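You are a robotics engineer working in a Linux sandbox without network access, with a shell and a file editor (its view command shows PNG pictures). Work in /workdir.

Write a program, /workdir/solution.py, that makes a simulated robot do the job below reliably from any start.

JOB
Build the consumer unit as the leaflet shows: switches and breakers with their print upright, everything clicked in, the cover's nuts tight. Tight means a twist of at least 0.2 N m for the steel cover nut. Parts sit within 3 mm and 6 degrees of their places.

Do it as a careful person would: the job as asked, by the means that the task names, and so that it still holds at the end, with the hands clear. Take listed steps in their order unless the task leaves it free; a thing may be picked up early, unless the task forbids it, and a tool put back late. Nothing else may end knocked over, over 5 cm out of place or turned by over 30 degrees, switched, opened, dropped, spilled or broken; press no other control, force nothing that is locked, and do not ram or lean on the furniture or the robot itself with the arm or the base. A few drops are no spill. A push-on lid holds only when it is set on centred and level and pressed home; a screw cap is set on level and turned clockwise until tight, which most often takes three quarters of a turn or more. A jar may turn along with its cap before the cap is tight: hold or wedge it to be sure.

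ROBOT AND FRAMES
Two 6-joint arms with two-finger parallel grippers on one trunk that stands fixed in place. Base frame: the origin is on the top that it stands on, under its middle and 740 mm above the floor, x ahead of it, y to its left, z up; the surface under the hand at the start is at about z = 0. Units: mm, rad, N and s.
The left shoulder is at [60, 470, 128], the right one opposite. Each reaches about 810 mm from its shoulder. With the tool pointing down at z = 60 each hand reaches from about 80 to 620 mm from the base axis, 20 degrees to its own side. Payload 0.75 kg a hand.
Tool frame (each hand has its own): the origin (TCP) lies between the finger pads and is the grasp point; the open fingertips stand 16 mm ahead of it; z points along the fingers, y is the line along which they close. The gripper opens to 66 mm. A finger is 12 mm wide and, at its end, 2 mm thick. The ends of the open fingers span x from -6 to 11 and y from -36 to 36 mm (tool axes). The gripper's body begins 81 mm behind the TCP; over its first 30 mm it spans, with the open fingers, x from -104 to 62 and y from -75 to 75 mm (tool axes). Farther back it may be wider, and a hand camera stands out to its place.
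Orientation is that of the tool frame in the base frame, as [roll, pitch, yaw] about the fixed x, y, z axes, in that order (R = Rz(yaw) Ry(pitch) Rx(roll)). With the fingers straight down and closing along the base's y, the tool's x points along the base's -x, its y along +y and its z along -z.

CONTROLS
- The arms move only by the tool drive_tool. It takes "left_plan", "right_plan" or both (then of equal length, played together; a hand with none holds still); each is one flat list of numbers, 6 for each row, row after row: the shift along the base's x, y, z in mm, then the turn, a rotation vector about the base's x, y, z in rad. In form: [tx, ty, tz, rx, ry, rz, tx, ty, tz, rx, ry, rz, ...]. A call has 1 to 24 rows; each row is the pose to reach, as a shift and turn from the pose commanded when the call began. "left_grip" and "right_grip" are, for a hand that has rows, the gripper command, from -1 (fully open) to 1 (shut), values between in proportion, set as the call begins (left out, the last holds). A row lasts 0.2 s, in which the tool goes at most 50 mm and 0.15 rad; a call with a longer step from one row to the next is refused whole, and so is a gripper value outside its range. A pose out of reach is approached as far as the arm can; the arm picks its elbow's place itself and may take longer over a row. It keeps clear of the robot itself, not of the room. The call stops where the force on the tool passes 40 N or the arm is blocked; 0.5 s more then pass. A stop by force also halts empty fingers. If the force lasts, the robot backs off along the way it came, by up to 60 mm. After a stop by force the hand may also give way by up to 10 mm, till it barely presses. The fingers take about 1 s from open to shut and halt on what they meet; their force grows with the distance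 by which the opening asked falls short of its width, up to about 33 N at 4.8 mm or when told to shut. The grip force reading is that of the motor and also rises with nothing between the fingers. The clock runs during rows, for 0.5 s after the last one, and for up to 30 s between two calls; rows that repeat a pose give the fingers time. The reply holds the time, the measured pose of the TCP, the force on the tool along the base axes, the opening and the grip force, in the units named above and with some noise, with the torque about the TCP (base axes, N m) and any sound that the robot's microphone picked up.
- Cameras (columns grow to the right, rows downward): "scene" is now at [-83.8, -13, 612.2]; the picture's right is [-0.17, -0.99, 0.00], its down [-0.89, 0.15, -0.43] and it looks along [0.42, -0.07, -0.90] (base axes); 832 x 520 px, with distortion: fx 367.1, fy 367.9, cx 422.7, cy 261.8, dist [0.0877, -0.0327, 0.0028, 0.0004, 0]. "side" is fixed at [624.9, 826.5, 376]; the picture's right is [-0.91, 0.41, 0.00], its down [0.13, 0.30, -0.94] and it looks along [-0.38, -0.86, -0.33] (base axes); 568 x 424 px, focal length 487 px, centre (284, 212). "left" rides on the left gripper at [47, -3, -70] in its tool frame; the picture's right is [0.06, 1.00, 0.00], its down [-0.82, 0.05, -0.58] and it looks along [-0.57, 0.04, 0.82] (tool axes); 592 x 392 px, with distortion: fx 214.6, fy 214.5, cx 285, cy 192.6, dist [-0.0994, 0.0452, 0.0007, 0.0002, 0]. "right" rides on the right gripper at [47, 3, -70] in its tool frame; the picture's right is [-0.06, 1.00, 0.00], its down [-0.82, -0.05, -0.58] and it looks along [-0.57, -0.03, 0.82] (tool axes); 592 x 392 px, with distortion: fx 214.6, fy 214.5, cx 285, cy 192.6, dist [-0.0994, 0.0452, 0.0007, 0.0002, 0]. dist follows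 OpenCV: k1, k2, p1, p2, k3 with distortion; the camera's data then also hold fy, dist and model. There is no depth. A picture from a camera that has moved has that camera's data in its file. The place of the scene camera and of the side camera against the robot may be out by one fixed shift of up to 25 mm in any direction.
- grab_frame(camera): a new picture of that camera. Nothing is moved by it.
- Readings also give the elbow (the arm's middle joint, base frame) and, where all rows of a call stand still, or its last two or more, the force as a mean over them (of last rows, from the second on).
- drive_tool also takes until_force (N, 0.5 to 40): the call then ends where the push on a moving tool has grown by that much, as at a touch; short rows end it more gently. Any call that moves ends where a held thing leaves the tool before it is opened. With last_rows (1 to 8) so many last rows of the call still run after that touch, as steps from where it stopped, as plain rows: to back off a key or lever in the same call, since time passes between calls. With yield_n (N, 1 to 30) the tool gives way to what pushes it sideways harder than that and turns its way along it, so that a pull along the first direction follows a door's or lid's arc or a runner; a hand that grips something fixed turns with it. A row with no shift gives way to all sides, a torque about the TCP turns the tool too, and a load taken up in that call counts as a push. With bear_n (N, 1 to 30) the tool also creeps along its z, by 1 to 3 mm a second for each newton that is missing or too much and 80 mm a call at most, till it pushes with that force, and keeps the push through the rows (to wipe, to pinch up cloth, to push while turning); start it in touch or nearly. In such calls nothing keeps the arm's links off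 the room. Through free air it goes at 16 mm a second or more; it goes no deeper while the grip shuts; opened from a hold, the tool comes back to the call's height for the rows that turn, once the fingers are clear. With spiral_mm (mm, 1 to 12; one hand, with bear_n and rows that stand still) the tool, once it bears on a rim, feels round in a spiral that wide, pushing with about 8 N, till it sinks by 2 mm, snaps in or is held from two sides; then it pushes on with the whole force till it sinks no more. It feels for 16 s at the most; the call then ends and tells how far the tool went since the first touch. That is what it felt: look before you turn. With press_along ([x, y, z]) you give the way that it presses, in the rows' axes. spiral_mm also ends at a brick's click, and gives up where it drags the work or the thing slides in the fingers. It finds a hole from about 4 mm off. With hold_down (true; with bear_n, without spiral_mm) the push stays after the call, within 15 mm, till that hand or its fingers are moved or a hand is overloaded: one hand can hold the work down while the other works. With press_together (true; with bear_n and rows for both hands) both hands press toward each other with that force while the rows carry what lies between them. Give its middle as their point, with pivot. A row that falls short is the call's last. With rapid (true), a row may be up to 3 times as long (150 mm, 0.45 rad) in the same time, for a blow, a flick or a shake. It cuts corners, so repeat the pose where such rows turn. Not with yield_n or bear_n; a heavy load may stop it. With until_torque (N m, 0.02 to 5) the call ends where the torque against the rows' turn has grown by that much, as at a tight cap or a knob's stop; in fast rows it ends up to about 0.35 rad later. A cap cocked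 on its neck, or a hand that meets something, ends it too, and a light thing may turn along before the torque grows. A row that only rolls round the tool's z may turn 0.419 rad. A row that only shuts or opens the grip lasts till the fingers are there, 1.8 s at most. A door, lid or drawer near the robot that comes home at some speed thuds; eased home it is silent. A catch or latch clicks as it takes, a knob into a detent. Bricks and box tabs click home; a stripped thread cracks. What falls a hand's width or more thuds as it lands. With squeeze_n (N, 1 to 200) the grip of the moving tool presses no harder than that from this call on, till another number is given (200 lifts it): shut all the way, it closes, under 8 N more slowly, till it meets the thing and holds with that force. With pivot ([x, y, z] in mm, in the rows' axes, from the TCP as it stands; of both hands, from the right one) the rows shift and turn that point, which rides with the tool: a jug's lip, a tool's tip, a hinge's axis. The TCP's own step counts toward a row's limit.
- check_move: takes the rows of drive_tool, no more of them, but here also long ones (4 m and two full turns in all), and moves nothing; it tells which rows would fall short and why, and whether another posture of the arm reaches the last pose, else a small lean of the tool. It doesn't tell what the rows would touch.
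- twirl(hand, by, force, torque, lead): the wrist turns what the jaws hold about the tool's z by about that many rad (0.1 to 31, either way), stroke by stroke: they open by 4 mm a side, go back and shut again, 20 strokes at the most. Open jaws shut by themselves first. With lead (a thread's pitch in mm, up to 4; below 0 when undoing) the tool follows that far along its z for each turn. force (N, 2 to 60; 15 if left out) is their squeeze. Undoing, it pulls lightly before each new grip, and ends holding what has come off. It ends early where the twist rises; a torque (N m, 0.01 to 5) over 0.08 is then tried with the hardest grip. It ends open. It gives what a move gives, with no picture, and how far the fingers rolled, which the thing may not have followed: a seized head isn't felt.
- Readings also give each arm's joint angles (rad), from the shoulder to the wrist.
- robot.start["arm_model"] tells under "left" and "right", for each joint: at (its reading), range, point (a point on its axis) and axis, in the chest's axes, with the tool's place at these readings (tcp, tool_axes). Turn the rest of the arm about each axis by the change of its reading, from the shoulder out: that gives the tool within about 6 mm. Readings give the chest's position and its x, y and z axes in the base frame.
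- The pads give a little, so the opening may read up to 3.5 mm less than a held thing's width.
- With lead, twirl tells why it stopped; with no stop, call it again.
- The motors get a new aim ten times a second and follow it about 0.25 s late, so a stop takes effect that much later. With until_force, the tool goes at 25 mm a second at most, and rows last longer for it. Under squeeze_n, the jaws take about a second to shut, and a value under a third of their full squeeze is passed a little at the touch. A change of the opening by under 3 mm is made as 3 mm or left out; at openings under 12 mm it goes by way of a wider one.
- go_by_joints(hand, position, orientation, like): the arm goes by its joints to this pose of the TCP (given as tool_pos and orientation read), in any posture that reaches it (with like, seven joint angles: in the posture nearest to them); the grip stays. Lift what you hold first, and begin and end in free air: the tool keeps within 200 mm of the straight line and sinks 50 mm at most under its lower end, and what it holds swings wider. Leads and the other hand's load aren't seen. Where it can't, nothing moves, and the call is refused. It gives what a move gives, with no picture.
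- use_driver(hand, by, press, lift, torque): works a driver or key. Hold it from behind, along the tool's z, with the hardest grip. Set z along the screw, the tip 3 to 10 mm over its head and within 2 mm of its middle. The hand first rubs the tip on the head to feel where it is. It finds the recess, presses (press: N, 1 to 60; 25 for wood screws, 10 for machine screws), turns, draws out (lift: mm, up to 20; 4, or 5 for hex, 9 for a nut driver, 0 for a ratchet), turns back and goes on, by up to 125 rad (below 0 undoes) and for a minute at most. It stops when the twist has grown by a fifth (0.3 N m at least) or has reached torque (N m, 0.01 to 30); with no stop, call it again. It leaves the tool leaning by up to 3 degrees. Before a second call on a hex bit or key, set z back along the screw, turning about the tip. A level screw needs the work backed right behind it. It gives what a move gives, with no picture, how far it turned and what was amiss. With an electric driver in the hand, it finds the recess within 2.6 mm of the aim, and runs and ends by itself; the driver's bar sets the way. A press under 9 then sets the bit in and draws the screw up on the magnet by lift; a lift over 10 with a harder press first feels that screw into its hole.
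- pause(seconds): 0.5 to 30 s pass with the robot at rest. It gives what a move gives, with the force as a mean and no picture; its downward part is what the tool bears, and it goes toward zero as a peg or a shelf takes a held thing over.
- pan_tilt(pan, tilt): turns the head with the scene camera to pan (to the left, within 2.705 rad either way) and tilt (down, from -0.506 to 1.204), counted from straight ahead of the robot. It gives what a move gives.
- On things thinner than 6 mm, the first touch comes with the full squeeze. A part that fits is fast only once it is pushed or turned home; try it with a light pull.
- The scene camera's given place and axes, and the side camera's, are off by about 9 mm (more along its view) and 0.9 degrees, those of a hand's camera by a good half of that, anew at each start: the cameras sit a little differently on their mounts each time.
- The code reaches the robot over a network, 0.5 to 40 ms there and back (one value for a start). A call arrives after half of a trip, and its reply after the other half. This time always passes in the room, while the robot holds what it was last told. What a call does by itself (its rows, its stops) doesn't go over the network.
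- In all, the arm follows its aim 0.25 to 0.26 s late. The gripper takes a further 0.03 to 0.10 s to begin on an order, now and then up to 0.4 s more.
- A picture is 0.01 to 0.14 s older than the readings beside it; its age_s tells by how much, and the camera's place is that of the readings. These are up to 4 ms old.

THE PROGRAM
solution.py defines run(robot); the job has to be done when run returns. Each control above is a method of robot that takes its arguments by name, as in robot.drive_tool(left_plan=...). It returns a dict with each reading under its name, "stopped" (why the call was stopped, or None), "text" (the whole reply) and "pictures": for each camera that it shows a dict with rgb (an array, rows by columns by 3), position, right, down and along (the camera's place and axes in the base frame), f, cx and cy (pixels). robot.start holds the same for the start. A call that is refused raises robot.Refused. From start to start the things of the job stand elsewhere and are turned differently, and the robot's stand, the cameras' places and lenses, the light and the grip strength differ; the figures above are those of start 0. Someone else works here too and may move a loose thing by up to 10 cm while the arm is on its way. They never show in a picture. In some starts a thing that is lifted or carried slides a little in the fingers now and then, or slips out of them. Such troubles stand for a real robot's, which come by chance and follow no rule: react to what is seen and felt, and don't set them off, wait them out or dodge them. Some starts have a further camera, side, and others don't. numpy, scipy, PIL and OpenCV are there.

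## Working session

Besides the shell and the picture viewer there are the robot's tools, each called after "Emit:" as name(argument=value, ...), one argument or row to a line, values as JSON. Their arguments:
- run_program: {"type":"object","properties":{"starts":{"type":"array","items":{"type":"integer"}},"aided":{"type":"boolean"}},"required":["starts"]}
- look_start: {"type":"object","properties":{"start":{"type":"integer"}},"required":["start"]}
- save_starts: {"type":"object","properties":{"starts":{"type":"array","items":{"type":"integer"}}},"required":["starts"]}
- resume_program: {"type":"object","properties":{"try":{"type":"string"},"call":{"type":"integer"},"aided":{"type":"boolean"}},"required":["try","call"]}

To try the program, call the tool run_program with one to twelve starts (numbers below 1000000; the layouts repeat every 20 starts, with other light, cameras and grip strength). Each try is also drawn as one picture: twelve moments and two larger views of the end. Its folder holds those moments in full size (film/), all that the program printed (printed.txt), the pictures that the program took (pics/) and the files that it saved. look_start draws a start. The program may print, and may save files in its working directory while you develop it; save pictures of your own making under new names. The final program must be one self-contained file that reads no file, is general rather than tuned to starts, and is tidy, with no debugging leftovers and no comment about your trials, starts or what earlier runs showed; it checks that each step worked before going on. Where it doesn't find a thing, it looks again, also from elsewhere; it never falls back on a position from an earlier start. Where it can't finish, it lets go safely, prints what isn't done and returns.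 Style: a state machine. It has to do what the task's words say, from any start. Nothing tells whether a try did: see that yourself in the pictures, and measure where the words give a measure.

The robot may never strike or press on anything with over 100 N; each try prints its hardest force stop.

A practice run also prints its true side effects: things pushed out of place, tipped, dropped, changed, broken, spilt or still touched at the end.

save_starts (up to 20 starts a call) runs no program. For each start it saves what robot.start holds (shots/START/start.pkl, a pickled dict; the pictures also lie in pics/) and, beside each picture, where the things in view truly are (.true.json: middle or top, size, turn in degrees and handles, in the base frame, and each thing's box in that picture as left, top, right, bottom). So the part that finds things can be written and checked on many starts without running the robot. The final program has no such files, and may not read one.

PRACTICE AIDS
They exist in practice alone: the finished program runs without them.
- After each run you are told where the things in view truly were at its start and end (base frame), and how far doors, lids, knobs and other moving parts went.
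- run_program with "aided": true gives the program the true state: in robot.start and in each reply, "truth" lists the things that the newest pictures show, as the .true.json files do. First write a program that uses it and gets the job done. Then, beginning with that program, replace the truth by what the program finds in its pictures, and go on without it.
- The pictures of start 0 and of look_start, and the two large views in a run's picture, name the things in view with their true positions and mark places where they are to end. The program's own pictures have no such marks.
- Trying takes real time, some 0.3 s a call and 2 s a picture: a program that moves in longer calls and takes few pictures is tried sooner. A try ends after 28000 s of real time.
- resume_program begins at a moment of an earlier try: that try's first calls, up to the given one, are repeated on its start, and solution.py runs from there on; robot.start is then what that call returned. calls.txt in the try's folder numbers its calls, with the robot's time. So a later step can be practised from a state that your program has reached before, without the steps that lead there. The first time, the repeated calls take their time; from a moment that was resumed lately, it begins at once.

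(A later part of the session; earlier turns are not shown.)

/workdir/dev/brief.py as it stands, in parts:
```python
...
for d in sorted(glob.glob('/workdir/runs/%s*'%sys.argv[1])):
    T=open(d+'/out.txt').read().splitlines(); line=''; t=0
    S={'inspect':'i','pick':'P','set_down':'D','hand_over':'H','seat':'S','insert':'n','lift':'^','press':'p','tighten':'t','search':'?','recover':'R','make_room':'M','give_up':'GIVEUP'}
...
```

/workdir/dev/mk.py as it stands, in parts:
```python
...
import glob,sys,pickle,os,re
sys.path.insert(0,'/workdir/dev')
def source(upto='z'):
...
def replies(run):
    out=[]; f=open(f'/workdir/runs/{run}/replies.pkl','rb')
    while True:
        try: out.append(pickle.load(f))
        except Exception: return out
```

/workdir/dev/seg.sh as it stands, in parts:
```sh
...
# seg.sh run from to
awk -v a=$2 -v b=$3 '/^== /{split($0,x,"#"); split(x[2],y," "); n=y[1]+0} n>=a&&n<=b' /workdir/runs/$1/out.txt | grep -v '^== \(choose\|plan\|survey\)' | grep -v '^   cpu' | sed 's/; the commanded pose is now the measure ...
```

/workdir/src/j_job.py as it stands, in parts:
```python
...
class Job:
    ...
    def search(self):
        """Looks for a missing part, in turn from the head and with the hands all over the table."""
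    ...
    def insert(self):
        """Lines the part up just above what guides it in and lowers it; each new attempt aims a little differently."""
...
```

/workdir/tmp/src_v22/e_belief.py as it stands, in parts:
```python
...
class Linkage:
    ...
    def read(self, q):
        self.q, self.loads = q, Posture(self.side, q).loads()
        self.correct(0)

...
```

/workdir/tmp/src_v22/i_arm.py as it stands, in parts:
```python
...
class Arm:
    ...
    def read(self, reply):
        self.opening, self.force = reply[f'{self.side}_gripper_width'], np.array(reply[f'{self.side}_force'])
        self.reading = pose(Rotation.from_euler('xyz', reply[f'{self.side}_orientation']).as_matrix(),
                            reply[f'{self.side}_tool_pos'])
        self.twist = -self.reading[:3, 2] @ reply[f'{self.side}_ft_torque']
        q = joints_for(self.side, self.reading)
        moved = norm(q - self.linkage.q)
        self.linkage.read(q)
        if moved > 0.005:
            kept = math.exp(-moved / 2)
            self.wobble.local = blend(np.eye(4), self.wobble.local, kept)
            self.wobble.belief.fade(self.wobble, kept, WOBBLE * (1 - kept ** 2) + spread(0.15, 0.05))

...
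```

View /workdir/runs/023_start100/film.png

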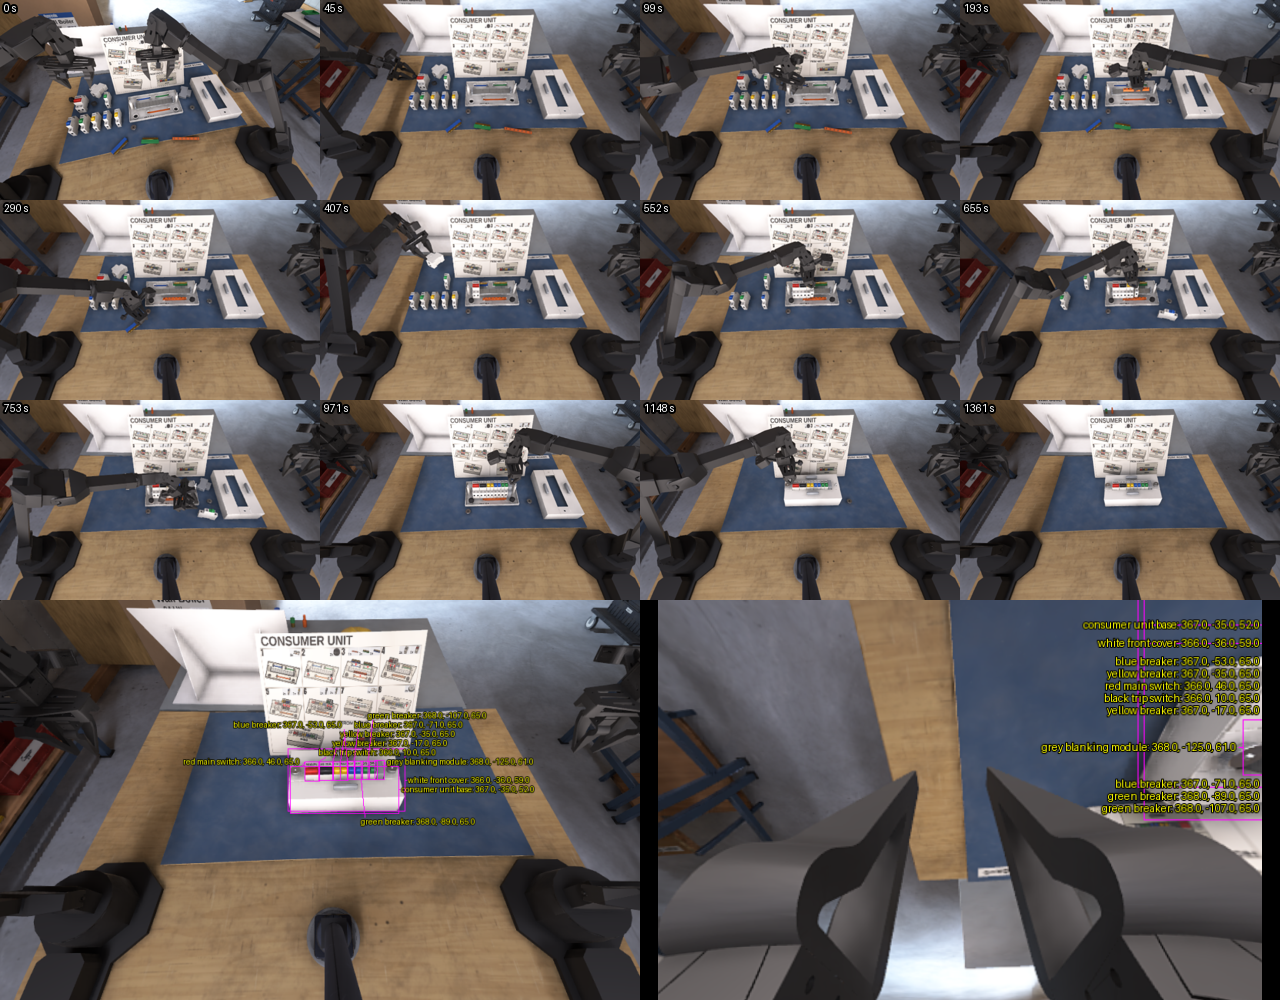

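```bash
cd /workdir; cat > dev/ctx.py <<'E'
"""context before a matching line: ctx.py RUN regex before after [which]"""
import sys,re,glob
run,pat,b,a=sys.argv[1],sys.argv[2],int(sys.argv[3]),int(sys.argv[4]); which=[int(x) for x in sys.argv[5].split(',')] if len(sys.argv)>5 else None
for d in sorted(glob.glob('/workdir/runs/'+run+'*')):
    L=[re.sub(r'\[ ','[',re.sub(r' +',' ',l)).replace('; the commanded pose is now the measured one','').replace(' (the readings are from after the stop)','') for l in open(d+'/out.txt').read().splitlines() if not l.startswith(('== choose','== plan','   cpu'))]
    hits=[i for i,l in enumerate(L) if re.search(pat,l)]
    for k,i in enumerate(hits):
        if which is None or k in which:
            print('-----',d.split('/')[-1],k); print('\n'.join(l[:165] for l in L[max(0,i-b):i+a+1]))
E
python3 dev/ctx.py 023_start109 'held up' 58 42
```

```text
----- 023_start109 0
 roll 2.78 -> 2.76 twist 0.12 pos [419.1 68.4 103.4] f [-4.0 3.9 0.5] w 24.7
== regrip #859 t1315 nut
 bear 0 read [-9.8 10.4 -2.0] |14| moved [-0.0 0.1 0.1] 
 align [-1.3 0.3 0.0|0.3 -1.5 -6.2] -> [-1.3 0.3 0.0|0.3 -1.5 -6.2] 0 nudges
 track #864 base m0.88 c0.98 n132 [-0.2 -0.9 -0.4|-0.9 0.3 0.3] err[-3.2 0.9 4.5] tilt 0/0
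 track #864 nut m0.98 c0.85 n125 [-0.8 0.4 -0.0|0.3 -1.8 -0.3] 
 is_in True [-0.6 -0.1 3.3|1.1 -1.3 -0.0] 
 align [-0.5 1.0 0.9|0.2 -0.6 7.2] -> [-0.5 1.0 0.9|0.2 -0.6 7.2] 0 nudges
 shut 24.7
== tighten #865 t1323 nut
 bear 4 read [8.3 -8.6 8.9] |15| moved [-0.0 -0.0 -0.2] 
 roll 0.00 -> -0.02 twist 0.05 pos [420.8 67.6 102.5] f [5.4 -5.6 3.0] w 24.7
 roll 2.78 -> 2.76 twist 0.14 pos [419.5 68.1 101.9] f [-4.5 4.9 0.4] w 24.5
== regrip #868 t1329 nut
 bear 0 read [-1.2 0.7 -0.1] |1| moved [-0.0 -0.0 0.1] 
 align [-0.4 0.1 1.2|0.6 -1.2 -5.9] -> [-0.4 0.1 1.2|0.6 -1.2 -5.9] 0 nudges
 !! #872 drive_tool stopped in row 5 (left hand): the force on the tool passed its limit at 40 N []
 track #873 base m0.85 c0.97 n122 [0.7 -0.0 -0.5|0.3 0.1 0.7] err[-2.6 1.7 4.5] tilt 0/0
 track #873 nut m0.95 c0.99 n114 [-0.3 0.8 0.9|-1.9 0.4 0.2] 
 is_in True [-0.3 0.3 3.2|-1.8 -0.6 0.0] 
 moor [0.2 -1.0 -0.4|-0.3 -0.1 -0.0] [7.7 -8.8 1.3] 
 align [3.3 1.9 -0.8|-1.2 0.8 5.4] -> [0.0 -0.3 0.5|-0.7 -0.2 5.6] 4 nudges
 shut 24.9
== tighten #878 t1339 nut
 bear 4 read [4.1 -5.4 8.1] |11| moved [0.1 -0.2 -0.1] 
 roll 0.00 -> -0.01 twist 0.14 pos [418.3 67.6 102.8] f [-8.7 8.4 0.8] w 24.9
 roll 2.78 -> 2.77 twist 0.12 pos [418.4 67.1 102.0] f [7.1 -7.8 8.6] w 24.7
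== regrip #881 t1344 nut
 bear 0 read [-9.4 10.1 -1.6] |14| moved [-0.1 0.1 0.1] 
 align [0.1 0.2 0.4|0.8 -0.8 -4.8] -> [0.1 0.2 0.4|0.8 -0.8 -4.8] 0 nudges
 track #886 base m0.89 c0.98 n133 [0.1 -1.9 -0.6|-0.9 0.3 0.1] err[-2.7 1.5 4.5] tilt 0/0
 track #886 nut m0.96 c0.84 n117 [-0.6 0.4 -0.1|-1.0 -1.7 -0.1] 
 is_in True [-0.4 0.0 2.2|0.0 -1.9 -0.0] 
 align [1.6 2.2 -0.7|1.0 -0.6 -6.7] -> [-0.5 0.2 -0.7|-0.1 -0.4 -7.6] 1 nudges
 shut 24.7
== tighten #888 t1352 nut
 bear 4 read [8.1 -7.7 9.6] |15| moved [-0.0 -0.1 -0.1] 
 roll 0.00 -> -0.01 twist 0.11 pos [418.8 67.1 102.7] f [2.8 -3.6 3.5] w 24.7
 roll 2.78 -> 2.77 twist 0.13 pos [417.9 67.4 102.2] f [3.3 -3.9 5.7] w 24.5
== regrip #891 t1365 nut
 bear 0 read [-0.2 1.3 -1.2] |2| moved [-0.0 0.1 0.1] 
 align [0.4 0.3 -0.7|0.1 -1.4 -5.1] -> [0.4 0.3 -0.7|0.1 -1.4 -5.1] 0 nudges
 track #896 base m0.88 c0.98 n130 [0.3 -1.5 0.0|-0.8 0.1 0.3] err[-2.9 1.3 4.5] tilt 0/0
 track #896 nut m0.96 c0.83 n114 [-0.8 0.5 -0.1|-0.5 -1.7 0.3] 
 is_in True [-0.6 -0.0 1.2|0.4 -1.6 0.0] 
 align [2.2 1.3 -1.5|-0.0 -0.4 -6.9] -> [0.1 -0.2 0.8|0.4 -1.1 -6.2] 2 nudges
 shut 24.9
== tighten #899 t1375 nut
 bear 4 read [5.8 -6.7 8.1] |12| moved [-0.0 -0.1 -0.1] 
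 roll 0.00 -> -0.01 twist 0.12 pos [418.1 66.7 100.3] f [0.3 -1.3 2.0] w 24.9
 roll 2.78 -> 2.77 twist 0.15 pos [417.0 67.1 99.4] f [-5.9 3.9 1.0] w 24.9
== regrip #902 t1388 nut
 bear 0 read [-4.4 5.8 -0.3] |7| moved [0.0 -0.0 0.1] 
 align [-0.6 -1.2 0.9|1.2 -1.7 -4.6] -> [-0.6 -1.2 0.9|1.2 -1.7 -4.6] 0 nudges
 track #907 base m0.92 c0.97 n130 [1.2 -0.4 0.8|-0.5 -0.1 -0.4] err[-3.6 1.0 4.5] tilt 0/0
 track #907 nut m0.64 c0.91 n52 [0.3 0.6 0.7|-0.8 0.3 0.0] 
 is_in True [-0.0 0.4 0.9|-0.8 -0.1 0.0] 
 short [22.2 19.3 -3.8]
Setback: the left arm is held up
== recover #908 t1395 nut
== survey #909 t1399 
 track #910 base m0.95 c0.97 n133 [1.1 1.0 -0.1|-0.0 -0.0 -0.2] err[-2.7 0.2 4.5] tilt 0/0
== inspect #910 t1399 nut
 NOT FOUND again #913 nut 20 [419.1 67.1 84.7] 
 NOT FOUND again #913 nut 130 [419.1 67.1 84.7] 
== inspect #913 t1405 nut
 adopt #916 nut m1.00 c0.93 n104 [266.0 -194.0 16.7] 
 track #916 base m0.88 c0.97 n94 [-1.2 0.4 0.1|0.3 0.3 0.3] err[-2.5 0.3 4.4] tilt 0/0
 -> pick right grip z [0.0 0.0 -1.0] w 26 tilt 0 at [265.7 -194.2 33.3] tight 8.3 q [53.0 9.0 118.0 0.0 53.0 -43.0]
== pick #916 t1412 nut
 track #918 nut m1.00 c0.77 n95 [0.0 -0.9 0.4|-0.1 0.1 0.3] 
 track #921 nut m1.00 c0.84 n147 [-0.6 -0.2 0.1|0.0 0.1 -0.3] 
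 align [-0.6 -1.9 -0.1|0.3 -0.3 -0.4] -> [-0.1 -1.0 -0.2|0.1 -0.2 -0.3] 1 nudges
 track #924 nut m0.97 c0.87 n150 [0.4 0.2 -0.3|0.1 -0.4 0.1] 
 align [-0.1 -1.3 -4.9|0.5 -0.0 -0.1] -> [-0.0 -0.4 0.1|-0.1 0.3 -0.2] 1 nudges
 shut 24.9
 track #928 nut m0.95 c0.86 n107 [2.0 0.1 -2.5|0.9 0.5 0.1] 
 -> set_down right grip z [0.0 -0.0 -1.0] w 26 tilt 1 at [190.0 -1.4 26.6] tight 10.2 q [75.0 32.0 82.0 -1.0 65.0 -30.0]
== set_down #928 t1426 nut
 track #930 nut m0.95 c0.87 n107 [-0.4 -0.2 0.2|-0.8 1.1 -0.0] 
 align [0.7 -0.1 -0.3|-0.2 0.0 0.4] -> [0.7 -0.1 -0.3|-0.2 0.0 0.4] 0 nudges
 lower [-0.7 0.5 0.4|0.1 0.2 0.2] read [-0.2 -0.6 5.8]
 track #936 nut m1.00 c0.74 n91 [-0.8 -0.1 -0.6|0.1 0.1 -0.1] 
 -> pick left grip z [0.0 0.0 -1.0] w 26 tilt 0 at [190.1 -1.3 24.1] tight 8.0 q [-75.0 33.0 81.0 -0.0 66.0 7.0]
== pick #936 t1439 nut
 track #939 nut m0.99 c0.93 n89 [0.2 0.1 0.7|0.0 -0.2 0.5] 
 track #942 nut m0.91 c0.96 n121 [0.6 -0.1 0.6|-0.2 0.6 0.5] 
 align [-1.4 0.5 1.1|0.2 0.7 0.8] -> [-1.4 0.5 1.1|0.2 0.7 0.8] 0 nudges
 track #944 nut m0.87 c0.96 n120 [-0.3 0.2 -0.3|-0.5 0.2 0.4] 
 align [-0.9 0.9 -3.8|0.6 0.1 0.5] -> [-0.5 -0.0 -0.9|0.8 -0.2 -0.0] 1 nudges
 shut 24.5
 track #948 nut m0.98 c0.83 n100 [-1.6 -0.2 -2.0|-0.3 0.2 -0.1] 
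 -> seat left grip z [0.0 0.0 -1.0] w 26 tilt 1 at [420.3 67.5 102.8] tight 10.4 q [-48.0 41.0 51.0 -0.0 88.0 56.0]
== seat #948 t1458 nut
 track #950 nut m0.92 c0.76 n91 [0.2 -0.2 0.3|-1.3 1.0 0.3] 
 track #950 base m0.90 c0.94 n118 [-0.1 -2.0 -0.3|-0.9 0.0 -0.0] err[-2.4 0.3 4.4] tilt 0/0
== insert #951 t1464 nut
 track #952 nut m0.93 c0.76 n91 [-0.5 -0.0 -0.5|0.3 -0.4 0.1] 
 track #952 base m0.90 c0.94 n116 [0.1 -0.1 -0.1|-0.1 -0.0 -0.0] err[-2.3 0.3 4.4] tilt 0/0
 align [0.1 -1.0 2.2|0.2 -0.6 0.2] -> [0.3 -0.1 -0.7|0.6 -0.6 -0.1] 3 nudges
 lower [-0.5 0.4 2.5|0.0 0.1 -0.0] read [0.6 -1.4 -0.4]
```

```bash
cd /workdir; python3 dev/ctx.py 023_start100 'held up' 16 8;  python3 dev/ctx.py 023_start104 'held up' 16 8
```

```text
----- 023_start100 0
 track #786 base m0.93 c0.97 n128 [0.0 -0.4 0.4|-0.2 0.2 -0.2] err[-5.8 4.8 4.3] tilt 0/0
 track #786 nut m0.98 c0.90 n135 [-0.1 0.0 -0.2|-0.5 -0.5 0.5] 
 is_in True [-0.1 -0.0 2.2|-0.2 -0.6 0.0] 
 align [0.2 1.7 -1.3|0.1 -0.8 3.0] -> [-0.4 -0.5 0.9|0.8 -0.9 3.3] 1 nudges
 shut 24.6
== tighten #788 t1124 nut
 bear 4 read [4.5 -6.4 7.4] |11| moved [-0.0 -0.1 -0.2] 
 roll 0.00 -> -0.01 twist 0.08 pos [357.7 92.4 101.0] f [1.7 -0.9 2.4] w 24.6
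 roll 2.78 -> 2.77 twist 0.15 pos [357.7 91.8 100.5] f [3.2 -4.7 3.3] w 24.4
== regrip #791 t1137 nut
 bear 0 read [-4.4 6.0 -0.5] |7| moved [0.0 0.1 0.1] 
 align [0.5 -2.0 0.4|1.4 -0.7 5.8] -> [0.5 -1.8 0.4|0.9 -0.9 5.5] 1 nudges
 track #797 base m0.89 c0.98 n124 [0.1 0.6 1.7|-0.1 -0.4 0.2] err[-5.5 5.1 4.3] tilt 0/0
 track #797 nut m0.94 c0.95 n14 [0.2 0.7 1.3|-0.4 0.5 0.0] 
 is_in True [-0.1 0.4 2.4|-0.5 0.2 0.0] 
 short [22.5 18.3 -2.6]
Setback: the left arm is held up
== recover #798 t1145 nut
== survey #799 t1148 
 track #800 base m0.95 c0.97 n138 [1.1 -0.0 -0.0|-0.0 -0.0 -0.2] err[-5.4 4.2 4.3] tilt 0/0
== inspect #800 t1148 nut
 adopt #803 nut m0.97 c0.85 n112 [358.7 92.3 82.8] 
 -> pick left grip z [0.0 0.0 -1.0] w 26 tilt 4 at [359.8 91.9 99.2] tight 5.6 q [-51.0 30.0 72.0 -2.0 82.0 -120.0]
== pick #803 t1151 nut
 track #805 base m0.95 c0.97 n101 [0.7 0.0 0.3|-0.2 -0.3 0.5] err[-5.4 4.2 4.3] tilt 0/0
----- 023_start104 0
 align [1.6 -0.6 -1.4|0.2 -1.3 3.7] -> [0.7 -0.3 -1.0|0.5 -0.4 4.1] 1 nudges
 shut 24.8
== tighten #941 t1446 nut
 bear 4 read [1.4 -0.9 5.4] |6| moved [0.0 0.0 0.1] 
 roll 0.00 -> 0.00 twist 0.14 pos [369.8 174.2 102.4] f [-1.3 0.7 2.3] w 24.8
 roll 2.78 -> 2.78 twist 0.10 pos [378.0 170.2 101.9] f [6.7 -6.0 0.6] w 22.8
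== regrip #944 t1462 nut
 !! #945 drive_tool stopped in row 3 (left hand): the held thing left the tool []
 bear 0 read [1.9 -2.1 1.6] |3| moved [3.4 -3.1 2.8] stopped in row 3 (left hand): the held thing left the tool
 moor [0.0 0.1 0.0|-0.0 0.0 0.1] [2.6 -0.3 1.4] 
 align [11.6 -3.1 -4.1|-0.4 2.1 5.3] -> [-0.0 -1.3 -1.4|0.2 -0.3 5.3] 2 nudges
 !! #950 drive_tool ['heard: pop']
 track #951 base m0.89 c0.88 n142 [2.4 7.4 1.4|0.7 -0.2 -2.3] err[5.6 -1.9 4.1] tilt 0/0
 track #951 nut m0.93 c0.92 n109 [0.4 -0.1 -1.3|1.8 2.2 0.1] 
 is_in True [-0.2 -0.0 0.0|-0.5 -2.7 0.0] 
 short [17.5 10.3 -7.5]
Setback: the left arm is held up
== recover #952 t1471 nut
== survey #953 t1474 
 track #954 base m0.90 c0.91 n135 [0.3 0.1 -0.0|0.0 -0.0 -0.3] err[5.6 -2.0 4.1] tilt 0/0
== inspect #954 t1474 nut
 adopt #957 nut m0.95 c0.88 n97 [382.0 170.9 84.7] 
 -> pick left grip z [0.0 0.0 -1.0] w 26 tilt 8 at [384.3 170.9 101.0] tight 6.3 q [-40.0 23.0 82.0 -5.0 81.0 -143.0]
== pick #957 t1478 nut
 track #959 base m0.94 c0.91 n127 [-0.4 -0.3 0.6|0.2 0.0 -0.3] err[5.4 -1.8 4.1] tilt 0/0
```

```bash
cd /workdir; cat > dev/calls.py <<'E'
"""calls.py RUN from to: the calls with the readings"""
import sys; sys.path.insert(0,'/workdir/dev')
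import mk,numpy as np
np.set_printoptions(suppress=True,precision=2,linewidth=200)
R=[r for r in mk.replies(sys.argv[1]) if 'refused' not in r[2]]
for i in range(int(sys.argv[2]),int(sys.argv[3])+1):
    n,a,r=R[i]
    s=next((s for s in('left','right') if s+'_plan' in a or a.get('hand')==s),None)
    if not s: print(i,n,a); continue
    p=np.reshape(a.get(s+'_plan',[0]*6),(-1,6))
    print(i,n,s,len(p),'last',p[-1],{k:(round(v,2) if isinstance(v,float) else v) for k,v in a.items() if 'plan' not in k and n=='drive_tool'},'t%.1f'%r['t'],'\n     pos',np.array(r[s+'_tool_pos']),'q',np.array(r[s+'_joint angles']),'f',r[s+'_force'],'tq',r[s+'_ft_torque'],'w',r[s+'_gripper_width'],r['stopped'] or '',[l for l in r['text'].splitlines() if l.startswith('heard')] or '')
E
python3 dev/calls.py 023_start100 788 799; python3 dev/calls.py 023_start109 900 909;  python3 dev/calls.py 023_start104 941 953
```

```text
788 drive_tool left 1 last [0. 0. 0. 0. 0. 0.] {'left_grip': 1.0} t1124.4 
     pos [359.3  79.8 103.1] q [0.9  0.47 0.   1.32 0.04 1.3  2.77] f [4.3, -3.7, 1.1] tq [0.09, 0.24, 0.13] w 24.6  
789 drive_tool left 3 last [-1.08  0.58 -7.14  0.02  0.01  0.  ] {} t1125.5 
     pos [359.3  79.7 102.9] q [0.9  0.47 0.   1.32 0.04 1.29 2.77] f [4.5, -6.4, 7.4] tq [0.18, 0.26, -0.04] w 24.6  
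790 drive_tool left 24 last [ 0.    0.    0.    0.   -0.2  -2.76] {'until_torque': 0.2} t1132.0 
     pos [360.2  77.8 102.2] q [0.9  0.47 0.   1.32 0.05 1.29 0.01] f [1.7, -0.9, 2.4] tq [-0.07, -0.21, 0.1] w 24.6  
791 drive_tool left 24 last [ 0.    0.    0.    0.   -0.2  -2.77] {'until_torque': 0.2} t1137.3 
     pos [358.8  79.  101.4] q [ 0.9   0.47  0.    1.32  0.04  1.3  -2.77] f [3.2, -4.7, 3.3] tq [0.16, -0.02, 0.15] w 24.4  
792 drive_tool left 3 last [ 1.07 -2.88  7.6  -0.02 -0.01  0.01] {} t1138.5 
     pos [358.8  79.1 101.5] q [ 0.9   0.47  0.    1.32  0.04  1.3  -2.77] f [-4.4, 6.0, -0.5] tq [-0.11, -0.19, -0.03] w 24.4  
793 drive_tool left 1 last [0. 0. 0. 0. 0. 0.] {'left_grip': 0.02} t1139.4 
     pos [360.1  80.5 101.8] q [ 0.9   0.47  0.    1.32  0.04  1.3  -2.77] f [0.2, 0.4, -1.0] tq [-0.03, 0.01, -0.06] w 32.3  
794 drive_tool left 2 last [-0.15 -0.84  0.59 -0.01  0.01  0.01] {} t1140.3 
     pos [360.   80.3 101.9] q [ 0.89  0.47  0.    1.32  0.05  1.3  -2.77] f [0.7, 0.7, -1.2] tq [0.02, -0.07, -0.09] w 32.1  
795 drive_tool left 7 last [ 0.    0.    0.   -0.02  0.27  2.76] {} t1142.2 
     pos [359.4  79.3 102.2] q [ 0.89  0.47  0.    1.32  0.06  1.3  -0.01] f [0.6, 0.0, 0.2] tq [0.05, 0.09, -0.1] w 32.3  
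796 drive_tool left 7 last [ 0.    0.    0.   -0.02  0.27  2.76] {} t1144.1 
     pos [334.7  63.9 107.3] q [0.94 0.46 0.   1.32 0.08 1.31 2.77] f [-13.0, 4.5, -0.5] tq [0.04, 0.04, -0.16] w 31.3  
797 grab_frame {'camera': 'left'}
798 drive_tool left 2 last [ 2.63  6.28 -0.16 -0.    0.   -0.01] {} t1145.2 
     pos [337.3  62.4 107.4] q [0.94 0.46 0.   1.32 0.08 1.29 2.77] f [-0.7, -13.6, 5.6] tq [0.12, -0.02, 0.03] w 31.3  
799 drive_tool left 12 last [-23.54 -22.    61.13  -0.03   0.    -0.06] {} t1148.2 
     pos [336.7  61.6 156.9] q [0.94 0.44 0.   1.2  0.08 1.44 2.77] f [-2.1, 2.3, -4.9] tq [-0.09, -0.03, 0.0] w 32.3  
900 drive_tool left 3 last [ -1.35   1.33 -10.47   0.02   0.01   0.  ] {} t1375.7 
     pos [417.9  64.9 102.2] q [0.84 0.72 0.   0.9  0.03 1.54 2.75] f [5.8, -6.7, 8.1] tq [0.14, 0.1, 0.01] w 24.9  
901 drive_tool left 23 last [ 0.    0.    0.   -0.06 -0.05 -2.75] {'until_torque': 0.2} t1382.5 
     pos [419.1  62.6 101.7] q [0.84 0.72 0.   0.9  0.03 1.52 0.01] f [0.3, -1.3, 2.0] tq [0.1, -0.2, 0.12] w 24.9  
902 drive_tool left 24 last [ 0.    0.    0.   -0.06 -0.05 -2.78] {'until_torque': 0.2} t1387.8 
     pos [416.9  64.1 100.7] q [ 0.84  0.72  0.    0.89  0.03  1.54 -2.77] f [-5.9, 3.9, 1.0] tq [-0.04, -0.12, 0.15] w 24.9  
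903 drive_tool left 3 last [ 0.21 -2.38  8.84 -0.01 -0.01  0.01] {} t1388.9 
     pos [416.9  64.1 100.8] q [ 0.84  0.72  0.    0.89  0.03  1.54 -2.77] f [-4.4, 5.8, -0.3] tq [-0.01, -0.22, 0.03] w 24.9  
904 drive_tool left 1 last [0. 0. 0. 0. 0. 0.] {'left_grip': 0.02} t1389.9 
     pos [417.6  65.9 101. ] q [ 0.84  0.72  0.    0.89  0.03  1.55 -2.77] f [-5.6, 6.4, -3.0] tq [0.11, 0.0, 0.01] w 32.9  
905 drive_tool left 7 last [0.   0.   0.   0.03 0.09 2.77] {} t1391.8 
     pos [415.5  62.2 101.8] q [ 0.84  0.72  0.    0.89  0.03  1.54 -0.01] f [1.3, -1.7, -0.6] tq [-0.02, 0.07, -0.07] w 32.9  
906 drive_tool left 7 last [0.   0.   0.   0.03 0.09 2.77] {} t1393.8 
     pos [395.5  46.  107.6] q [0.88 0.71 0.   0.89 0.05 1.54 2.77] f [-6.8, -3.4, 3.0] tq [0.13, 0.05, -0.11] w 31.7  
907 grab_frame {'camera': 'left'}
908 drive_tool left 2 last [ 3.61  3.38  0.44 -0.02  0.01 -0.  ] {} t1395.0 
     pos [397.   45.3 107.3] q [0.88 0.71 0.   0.89 0.07 1.53 2.77] f [-0.7, -11.2, 5.3] tq [0.18, 0.03, 0.09] w 31.9  
909 drive_tool left 16 last [-22.83 -21.09  51.44  -0.01   0.01  -0.05] {} t1398.8 
     pos [397.   44.8 157. ] q [0.88 0.73 0.   0.69 0.07 1.71 2.77] f [-10.4, 11.8, -4.1] tq [0.0, -0.1, -0.04] w 32.9  
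941 drive_tool left 1 last [0. 0. 0. 0. 0. 0.] {'left_grip': 1.0} t1445.5 
     pos [365.5 178.8 103.3] q [0.75 0.28 0.   1.61 0.03 1.26 2.75] f [5.4, -4.9, 0.0] tq [-0.08, 0.27, -0.03] w 24.8  
942 drive_tool left 3 last [-0.91  0.07 -9.07  0.01  0.02  0.  ] {} t1446.6 
     pos [365.5 178.8 103.4] q [0.75 0.28 0.   1.61 0.03 1.26 2.75] f [1.4, -0.9, 5.4] tq [0.05, 0.16, 0.0] w 24.8  
943 drive_tool left 24 last [ 0.    0.    0.   -0.08 -0.05 -2.76] {'until_torque': 0.2} t1454.3 
     pos [364.9 179.5 102.8] q [ 0.74  0.28  0.    1.62  0.04  1.26 -0.  ] f [-1.3, 0.7, 2.3] tq [-0.2, 0.1, 0.15] w 24.8  
944 drive_tool left 24 last [ 0.    0.    0.   -0.08 -0.05 -2.78] {'until_torque': 0.2} t1461.6 
     pos [371.4 177.  102. ] q [ 0.74  0.29  0.    1.61  0.03  1.24 -2.78] f [6.7, -6.0, 0.6] tq [0.21, -0.03, 0.1] w 22.8  
945 drive_tool left 3 last [ 7.86 -3.73  6.14 -0.02 -0.03  0.02] {} t1463.2 
     pos [374.9 174.  104.6] q [ 0.74  0.29  0.    1.6   0.03  1.23 -2.78] f [1.9, -2.1, 1.6] tq [0.07, 0.05, 0.01] w 0.0 stopped in row 3 (left hand): the held thing left the tool; the commanded pose is now the measured one 
946 drive_tool left 1 last [0. 0. 0. 0. 0. 0.] {'left_grip': 0.02} t1464.3 
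     pos [376.6 178.7 104.9] q [ 0.73  0.29  0.    1.6   0.02  1.24 -2.78] f [1.7, 1.2, 3.3] tq [-0.01, 0.12, 0.01] w 31.5  
947 go_by_joints left 1 last [0 0 0 0 0 0] {} t1465.1 
     pos [376.6 178.8 104.9] q [ 0.73  0.29  0.    1.6   0.02  1.24 -2.78] f [2.6, -0.3, 1.4] tq [-0.1, -0.07, -0.16] w 31.5  
948 drive_tool left 2 last [-13.91   5.1   -5.89   0.03   0.05  -0.  ] {} t1466.0 
     pos [364.9 180.1 102.6] q [ 0.75  0.29  0.    1.61  0.03  1.27 -2.77] f [5.6, -3.1, 1.9] tq [-0.07, -0.1, -0.04] w 32.0  
949 drive_tool left 7 last [0.   0.   0.   0.08 0.04 2.77] {} t1468.0 
     pos [361.8 179.4 101.1] q [ 0.75  0.29  0.    1.61  0.03  1.27 -0.01] f [4.0, -3.7, 0.6] tq [0.09, -0.03, -0.13] w 32.0  
950 drive_tool left 7 last [0.   0.   0.   0.08 0.04 2.77] {} t1469.9 
     pos [356.5 171.8 107.6] q [0.77 0.27 0.   1.62 0.04 1.26 2.77] f [-2.7, -2.0, 3.2] tq [0.04, -0.09, -0.21] w 31.5  ['heard: pop']
951 grab_frame {'camera': 'left'}
952 drive_tool left 2 last [18.55 -0.71 -1.35 -0.01 -0.02  0.02] {} t1471.3 
     pos [358.8 167.7 107.9] q [0.77 0.3  0.   1.58 0.05 1.29 2.77] f [-17.1, 6.1, 8.3] tq [0.32, 0.11, 0.07] w 30.6  
953 drive_tool left 12 last [-20.07 -10.24  66.55  -0.02   0.01  -0.03] {} t1474.2 
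     pos [358.3 168.1 158.6] q [0.77 0.26 0.   1.47 0.05 1.45 2.78] f [0.5, -0.8, -4.1] tq [-0.05, -0.08, -0.05] w 32.0  
```

```bash
cd /workdir; for d in runs/023_start1*; do awk -v n=${d##*start} '/^== /{st=$2" "$5" "$6} /heard/{ if ($0 !~ /snap/ || st !~ /^(press|insert)/) print n, st, $2, substr($0,index($0,"heard"))}' $d/out.txt; done; for d in runs/023_start1*; do echo -n "$(grep -c snap $d/out.txt) "; done; echo; cat > tmp/z1.py <<'E'
import sys; sys.path.insert(0,'/workdir/dev')
import mk,numpy as np
for run in sys.argv[1:]:
    R=[r for r in mk.replies(run) if 'refused' not in r[2]]; last={}
    for i,(n,a,r) in enumerate(R):
        T=r.get('truth') or []
        b=[t for t in T if 'base' in t['name']]
        if not b: continue
        b=b[0]; c,s=np.cos(np.radians(b['yaw'])),np.sin(np.radians(b['yaw']))
        for t in T:
            d=np.array(t['centre'])-b['centre']; x,y=c*d[0]+s*d[1],-s*d[0]+c*d[1]
            if abs(x)<100 and abs(y)<5 and t is not b and 'cover' not in t['name'] and t['centre'][2]<69:
                k=(t['name'],round(x/9)); v=(t['centre'][2],t['tilt'])
                if last.get(k)!=v: print(run[-3:],i,k,v,end=' | '); last[k]=v
    print()
E
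python3 tmp/z1.py 023_start101 023_start104 023_start107 023_start100 | sed 's/ breaker//g; s/ switch//g'
```

```text
101 regrip nut  #885 heard: pop']
102 release yellow breaker #530 heard: pop']
102 release yellow breaker #531 heard: snap']
104 regrip nut  #950 heard: pop']
107 set_down green breaker #485 heard: thud']
107 release green breaker #622 heard: pop']
107 regrip nut  #893 heard: pop']
110 recover neutral bar #190 heard: thud']
110 pick nut  #773 heard: thud']
111 set_down nut  #1133 heard: thud']
13 13 14 13 13 13 13 13 13 13 13 13 
101 268 ('red main', -9) (66.0, 0) | 101 271 ('red main', -9) (65.0, 0) | 101 338 ('black trip', -5) (68.0, 2) | 101 339 ('black trip', -5) (66.0, 0) | 101 342 ('black trip', -5) (65.0, 0) | 101 389 ('yellow', -2) (67.0, 1) | 101 390 ('yellow', -2) (66.0, 2) | 101 392 ('yellow', -2) (66.0, 1) | 101 393 ('yellow', -2) (65.0, 0) | 101 445 ('yellow', 0) (66.0, 1) | 101 447 ('yellow', 0) (65.0, 0) | 101 501 ('blue', 2) (68.0, 2) | 101 502 ('blue', 2) (66.0, 1) | 101 504 ('blue', 2) (65.0, 0) | 101 555 ('blue', 4) (66.0, 1) | 101 557 ('blue', 4) (65.0, 0) | 101 607 ('green', 6) (66.0, 0) | 101 610 ('green', 6) (65.0, 0) | 101 663 ('green', 8) (66.0, 0) | 101 666 ('green', 8) (65.0, 0) | 101 701 ('grey blanking module', 10) (66.0, 1) | 101 702 ('grey blanking module', 10) (63.0, 1) | 101 704 ('grey blanking module', 10) (62.0, 1) | 101 705 ('grey blanking module', 10) (61.0, 0) | 101 885 ('red main', -9) (66.0, 0) | 
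104 368 ('red main', -9) (67.0, 0) | 104 369 ('red main', -9) (66.0, 0) | 104 371 ('red main', -9) (65.0, 0) | 104 427 ('black trip', -5) (68.0, 1) | 104 428 ('black trip', -5) (66.0, 1) | 104 431 ('black trip', -5) (66.0, 2) | 104 432 ('black trip', -5) (65.0, 1) | 104 433 ('black trip', -5) (65.0, 0) | 104 463 ('yellow', -2) (66.0, 1) | 104 465 ('yellow', -2) (65.0, 0) | 104 492 ('yellow', 0) (66.0, 2) | 104 494 ('yellow', 0) (65.0, 0) | 104 521 ('blue', 2) (66.0, 0) | 104 522 ('blue', 2) (66.0, 1) | 104 524 ('blue', 2) (65.0, 0) | 104 560 ('blue', 4) (65.0, 0) | 104 623 ('blue', 4) (66.0, 1) | 104 626 ('blue', 4) (65.0, 0) | 104 655 ('green', 6) (67.0, 0) | 104 656 ('green', 6) (66.0, 0) | 104 659 ('green', 6) (65.0, 0) | 104 685 ('green', 8) (67.0, 1) | 104 686 ('green', 8) (66.0, 1) | 104 690 ('green', 8) (65.0, 1) | 104 691 ('green', 8) (65.0, 0) | 104 781 ('grey blanking module', 10) (67.0, 1) | 104 782 ('grey blanking module', 10) (62.0, 1) | 104 784 ('grey blanking module', 10) (61.0, 1) | 104 785 ('grey blanking module', 10) (61.0, 0) | 104 950 ('red main', -9) (66.0, 0) | 
107 265 ('red main', -9) (66.0, 1) | 107 268 ('red main', -9) (65.0, 0) | 107 295 ('black trip', -5) (66.0, 1) | 107 298 ('black trip', -5) (65.0, 0) | 107 325 ('yellow', -2) (66.0, 0) | 107 329 ('yellow', -2) (65.0, 0) | 107 355 ('yellow', 0) (66.0, 1) | 107 360 ('yellow', 0) (65.0, 1) | 107 361 ('yellow', 0) (65.0, 0) | 107 387 ('blue', 2) (66.0, 1) | 107 388 ('blue', 2) (66.0, 0) | 107 391 ('blue', 2) (65.0, 0) | 107 440 ('blue', 4) (66.0, 1) | 107 443 ('blue', 4) (65.0, 0) | 107 556 ('green', 6) (68.0, 2) | 107 558 ('green', 6) (66.0, 2) | 107 561 ('green', 6) (65.0, 0) | 107 617 ('green', 8) (68.0, 2) | 107 619 ('green', 8) (66.0, 2) | 107 622 ('green', 8) (66.0, 0) | 107 714 ('grey blanking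 module', 10) (67.0, 1) | 107 715 ('grey blanking module', 10) (63.0, 1) | 107 717 ('grey blanking module', 10) (61.0, 0) | 107 747 ('green', 8) (66.0, 3) | 107 748 ('green', 8) (66.0, 5) | 107 754 ('green', 8) (66.0, 0) | 107 893 ('red main', -9) (66.0, 0) | 
100 261 ('red main', -9) (66.0, 1) | 100 265 ('red main', -9) (65.0, 0) | 100 320 ('black trip', -5) (68.0, 2) | 100 321 ('black trip', -5) (66.0, 1) | 100 324 ('black trip', -5) (65.0, 0) | 100 353 ('yellow', -2) (66.0, 1) | 100 358 ('yellow', -2) (65.0, 0) | 100 387 ('yellow', 0) (66.0, 0) | 100 391 ('yellow', 0) (65.0, 0) | 100 456 ('blue', 2) (66.0, 0) | 100 461 ('blue', 2) (65.0, 0) | 100 489 ('blue', 4) (66.0, 1) | 100 492 ('blue', 4) (65.0, 0) | 100 540 ('green', 6) (66.0, 1) | 100 544 ('green', 6) (65.0, 0) | 100 593 ('green', 8) (66.0, 1) | 100 596 ('green', 8) (65.0, 1) | 100 597 ('green', 8) (65.0, 0) | 100 665 ('grey blanking module', 10) (67.0, 1) | 100 666 ('grey blanking module', 10) (62.0, 1) | 100 668 ('grey blanking module', 10) (61.0, 0) | 
```

```bash
cd /workdir; python3 dev/ctx.py 023_start107 'heard: pop' 14 6 0; python3 dev/calls.py 023_start107 618 624; python3 dev/ctx.py 023_start102 'heard: pop' 14 6 0; python3 dev/calls.py 023_start102 526 532
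```

```text
----- 023_start107 0
 align [5.3 -1.2 2.0|-0.1 -0.6 0.7] -> [3.3 0.9 -2.1|-0.5 0.1 0.1] 6 nudges
 track #609 green br m0.89 c0.96 n166 [0.1 0.1 0.3|0.0 -0.1 0.0] err[-0.0 -5.8 -2.4] tilt 1/3
 track #609 base m0.89 c0.95 n263 [-0.3 0.0 0.1|-0.0 0.0 0.0] err[-1.1 -3.8 3.7] tilt 0/0
 align [3.7 0.9 -1.8|-0.4 -0.0 0.1] -> [4.1 3.2 -0.5|-0.1 -0.2 -0.5] 6 nudges
 lower [3.4 1.8 2.6|0.1 -0.2 0.1] read [-2.3 -6.6 4.5]
 track #618 green br m0.87 c0.95 n165 [0.2 -0.2 0.3|-0.2 -0.3 0.1] err[-0.5 -5.6 -2.2] tilt 1/2
 track #618 base m0.88 c0.91 n268 [-0.1 0.2 -0.2|-0.0 -0.0 -0.0] err[-1.0 -3.8 3.7] tilt 0/0
 is_in True [3.2 1.5 0.6|-0.2 -0.4 0.3] TRUE in base [73.0 1.0 22.0] tilt 2 yaw -91.0 base [409.0, 27.0, 52.0] -90.0
== press #618 t885 green breaker
 bear 20 read [0.2 -1.3 13.9] |14| moved [-0.3 -0.2 -2.4] 
 !! #620 drive_tool ['heard: snap']
 bear 34 read [8.8 6.2 30.7] |33| moved [-0.1 0.3 -0.4] 
 bear 2 read [5.5 4.4 3.3] |8| moved [0.2 -0.3 0.4] 
== release #621 t889 green breaker
 !! #622 drive_tool ['heard: pop']
== check #623 t892 green breaker
 track #624 base m0.89 c0.95 n246 [0.2 -0.3 0.1|-0.0 0.1 0.0] err[-1.2 -4.0 3.7] tilt 0/0
 track #624 green br m0.93 c0.91 n157 [-1.5 -0.0 0.2|0.2 2.0 0.4] err[-1.5 -3.8 -0.4] tilt 2/0
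 BUILT green breaker [-1.5 -0.0 0.2|0.2 2.0 0.4] TRUE in base [72.0 0.0 20.0] tilt 0 yaw -90.0 base [409.0, 27.0, 52.0] -90.0
== survey #624 t892 
== inspect #625 t892 blanking module
618 grab_frame {'camera': 'right'}
619 drive_tool right 3 last [ -4.21 -15.21 -27.88  -0.07   0.05   0.01] {} t886.8 
     pos [410.2 -53.3  97.7] q [0.78 0.55 0.   1.25 0.28 1.14 2.3 ] f [0.2, -1.3, 13.9] tq [0.55, -0.56, 0.02] w 44.1  
620 drive_tool right 3 last [ -7.08  -8.65 -24.66  -0.05   0.04   0.01] {} t887.9 
     pos [410.1 -53.   97.3] q [0.78 0.55 0.   1.24 0.28 1.15 2.3 ] f [8.8, 6.2, 30.7] tq [0.05, -0.2, 0.39] w 44.1  ['heard: snap']
621 drive_tool right 3 last [14.21 18.66 51.82  0.12 -0.09 -0.01] {} t889.0 
     pos [410.3 -53.3  97.7] q [0.78 0.55 0.   1.24 0.28 1.15 2.3 ] f [5.5, 4.4, 3.3] tq [-0.32, -0.15, 0.28] w 44.1  
622 drive_tool right 1 last [0. 0. 0. 0. 0. 0.] {'right_grip': -0.78} t890.0 
     pos [409.1 -53.   97.3] q [0.78 0.55 0.   1.25 0.28 1.15 2.31] f [3.2, 1.6, 1.2] tq [-0.01, -0.09, 0.1] w 59.2  ['heard: pop']
623 drive_tool right 7 last [  4.07 -12.02  57.97   0.03  -0.03  -0.01] {} t891.9 
     pos [409.3 -61.2 140.1] q [0.76 0.49 0.   1.2  0.28 1.24 2.31] f [0.3, 1.1, -4.4] tq [0.1, -0.06, -0.03] w 59.2  
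624 grab_frame {'camera': 'right'}
----- 023_start102 0
 align [7.5 -0.3 1.0|-0.2 -1.4 0.2] -> [2.9 2.4 -1.0|-0.4 0.3 0.1] 6 nudges
 track #517 yellow b m0.93 c0.91 n161 [0.3 0.1 -0.1|0.1 -0.3 0.2] err[11.1 3.4 -2.7] tilt 1/2
 track #517 base m0.94 c0.82 n318 [0.0 0.1 -0.0|0.0 -0.0 -0.0] err[11.1 5.1 3.9] tilt 0/0
 align [3.2 2.4 -1.0|-0.4 0.1 0.3] -> [3.5 2.3 -0.8|-0.4 -0.1 -0.2] 6 nudges
 lower [3.7 2.5 3.3|0.1 -0.2 -0.3] read [-2.3 -6.8 7.5]
 track #526 yellow b m0.91 c0.91 n160 [0.4 0.2 0.1|0.2 -0.4 0.1] err[11.9 2.9 -1.8] tilt 1/2
 track #526 base m0.94 c0.84 n318 [0.1 -0.1 0.1|-0.0 -0.0 0.0] err[11.1 4.1 3.9] tilt 0/0
 is_in True [3.5 2.8 0.7|0.3 -0.5 -0.2] TRUE in base [-16.0 1.7 22.0] tilt 2 yaw -93.0 base [409.0, -53.0, 52.0] -91.0
== press #526 t802 yellow breaker
 bear 20 read [9.7 9.2 19.1] |23| moved [-1.2 -0.2 -2.2] 
 !! #528 drive_tool ['heard: snap']
 bear 29 read [10.3 10.4 26.8] |31| moved [-0.3 -0.5 -0.6] 
 bear 2 read [7.7 7.4 6.6] |13| moved [-0.2 0.8 -0.3] 
== release #529 t806 yellow breaker
 !! #530 drive_tool ['heard: pop']
 !! #531 drive_tool ['heard: snap']
== check #531 t809 yellow breaker
 track #532 base m0.93 c0.86 n314 [-0.3 -0.2 0.0|-0.0 0.0 0.1] err[11.0 4.3 3.9] tilt 0/0
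 track #532 yellow b m0.96 c0.92 n173 [-0.4 0.2 -0.8|0.3 1.3 -0.4] err[11.2 4.8 -0.4] tilt 1/0
 BUILT yellow breaker [-0.4 0.2 -0.8|0.3 1.3 -0.4] TRUE in base [-17.0 -0.3 19.0] tilt 0 yaw -92.0 base [409.0, -53.0, 52.0] -91.0
== survey #532 t809 
526 grab_frame {'camera': 'right'}
527 drive_tool right 3 last [ -2.87 -18.55 -27.16  -0.08   0.05  -0.01] {} t803.7 
     pos [413.8 -54.8  93.3] q [0.8  0.61 0.   1.14 0.19 1.26 2.31] f [9.7, 9.2, 19.1] tq [0.29, -0.22, 0.06] w 44.2  
528 drive_tool right 3 last [ -5.7   -5.99 -16.51  -0.03   0.03   0.  ] {} t804.8 
     pos [413.5 -55.3  92.7] q [0.8  0.61 0.   1.14 0.19 1.26 2.31] f [10.3, 10.4, 26.8] tq [0.0, -0.35, 0.05] w 44.2  ['heard: snap']
529 drive_tool right 3 last [12.   16.04 44.06  0.1  -0.08 -0.01] {} t806.0 
     pos [413.3 -54.5  92.4] q [0.8  0.61 0.   1.14 0.2  1.25 2.31] f [7.7, 7.4, 6.6] tq [-0.37, 0.35, 0.31] w 44.2  
530 drive_tool right 1 last [0. 0. 0. 0. 0. 0.] {'right_grip': -0.78} t806.9 
     pos [412.6 -55.4  91.5] q [0.8  0.61 0.   1.14 0.2  1.25 2.31] f [-1.2, -0.7, 1.2] tq [0.02, -0.1, 0.08] w 59.2  ['heard: pop']
531 drive_tool right 7 last [  4.11 -12.73  55.41   0.03  -0.03  -0.01] {} t808.8 
     pos [411.5 -65.9 130.8] q [0.79 0.55 0.   1.11 0.19 1.34 2.31] f [0.4, 0.7, -4.3] tq [0.11, -0.03, 0.07] w 59.2  ['heard: snap']
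532 grab_frame {'camera': 'right'}
```

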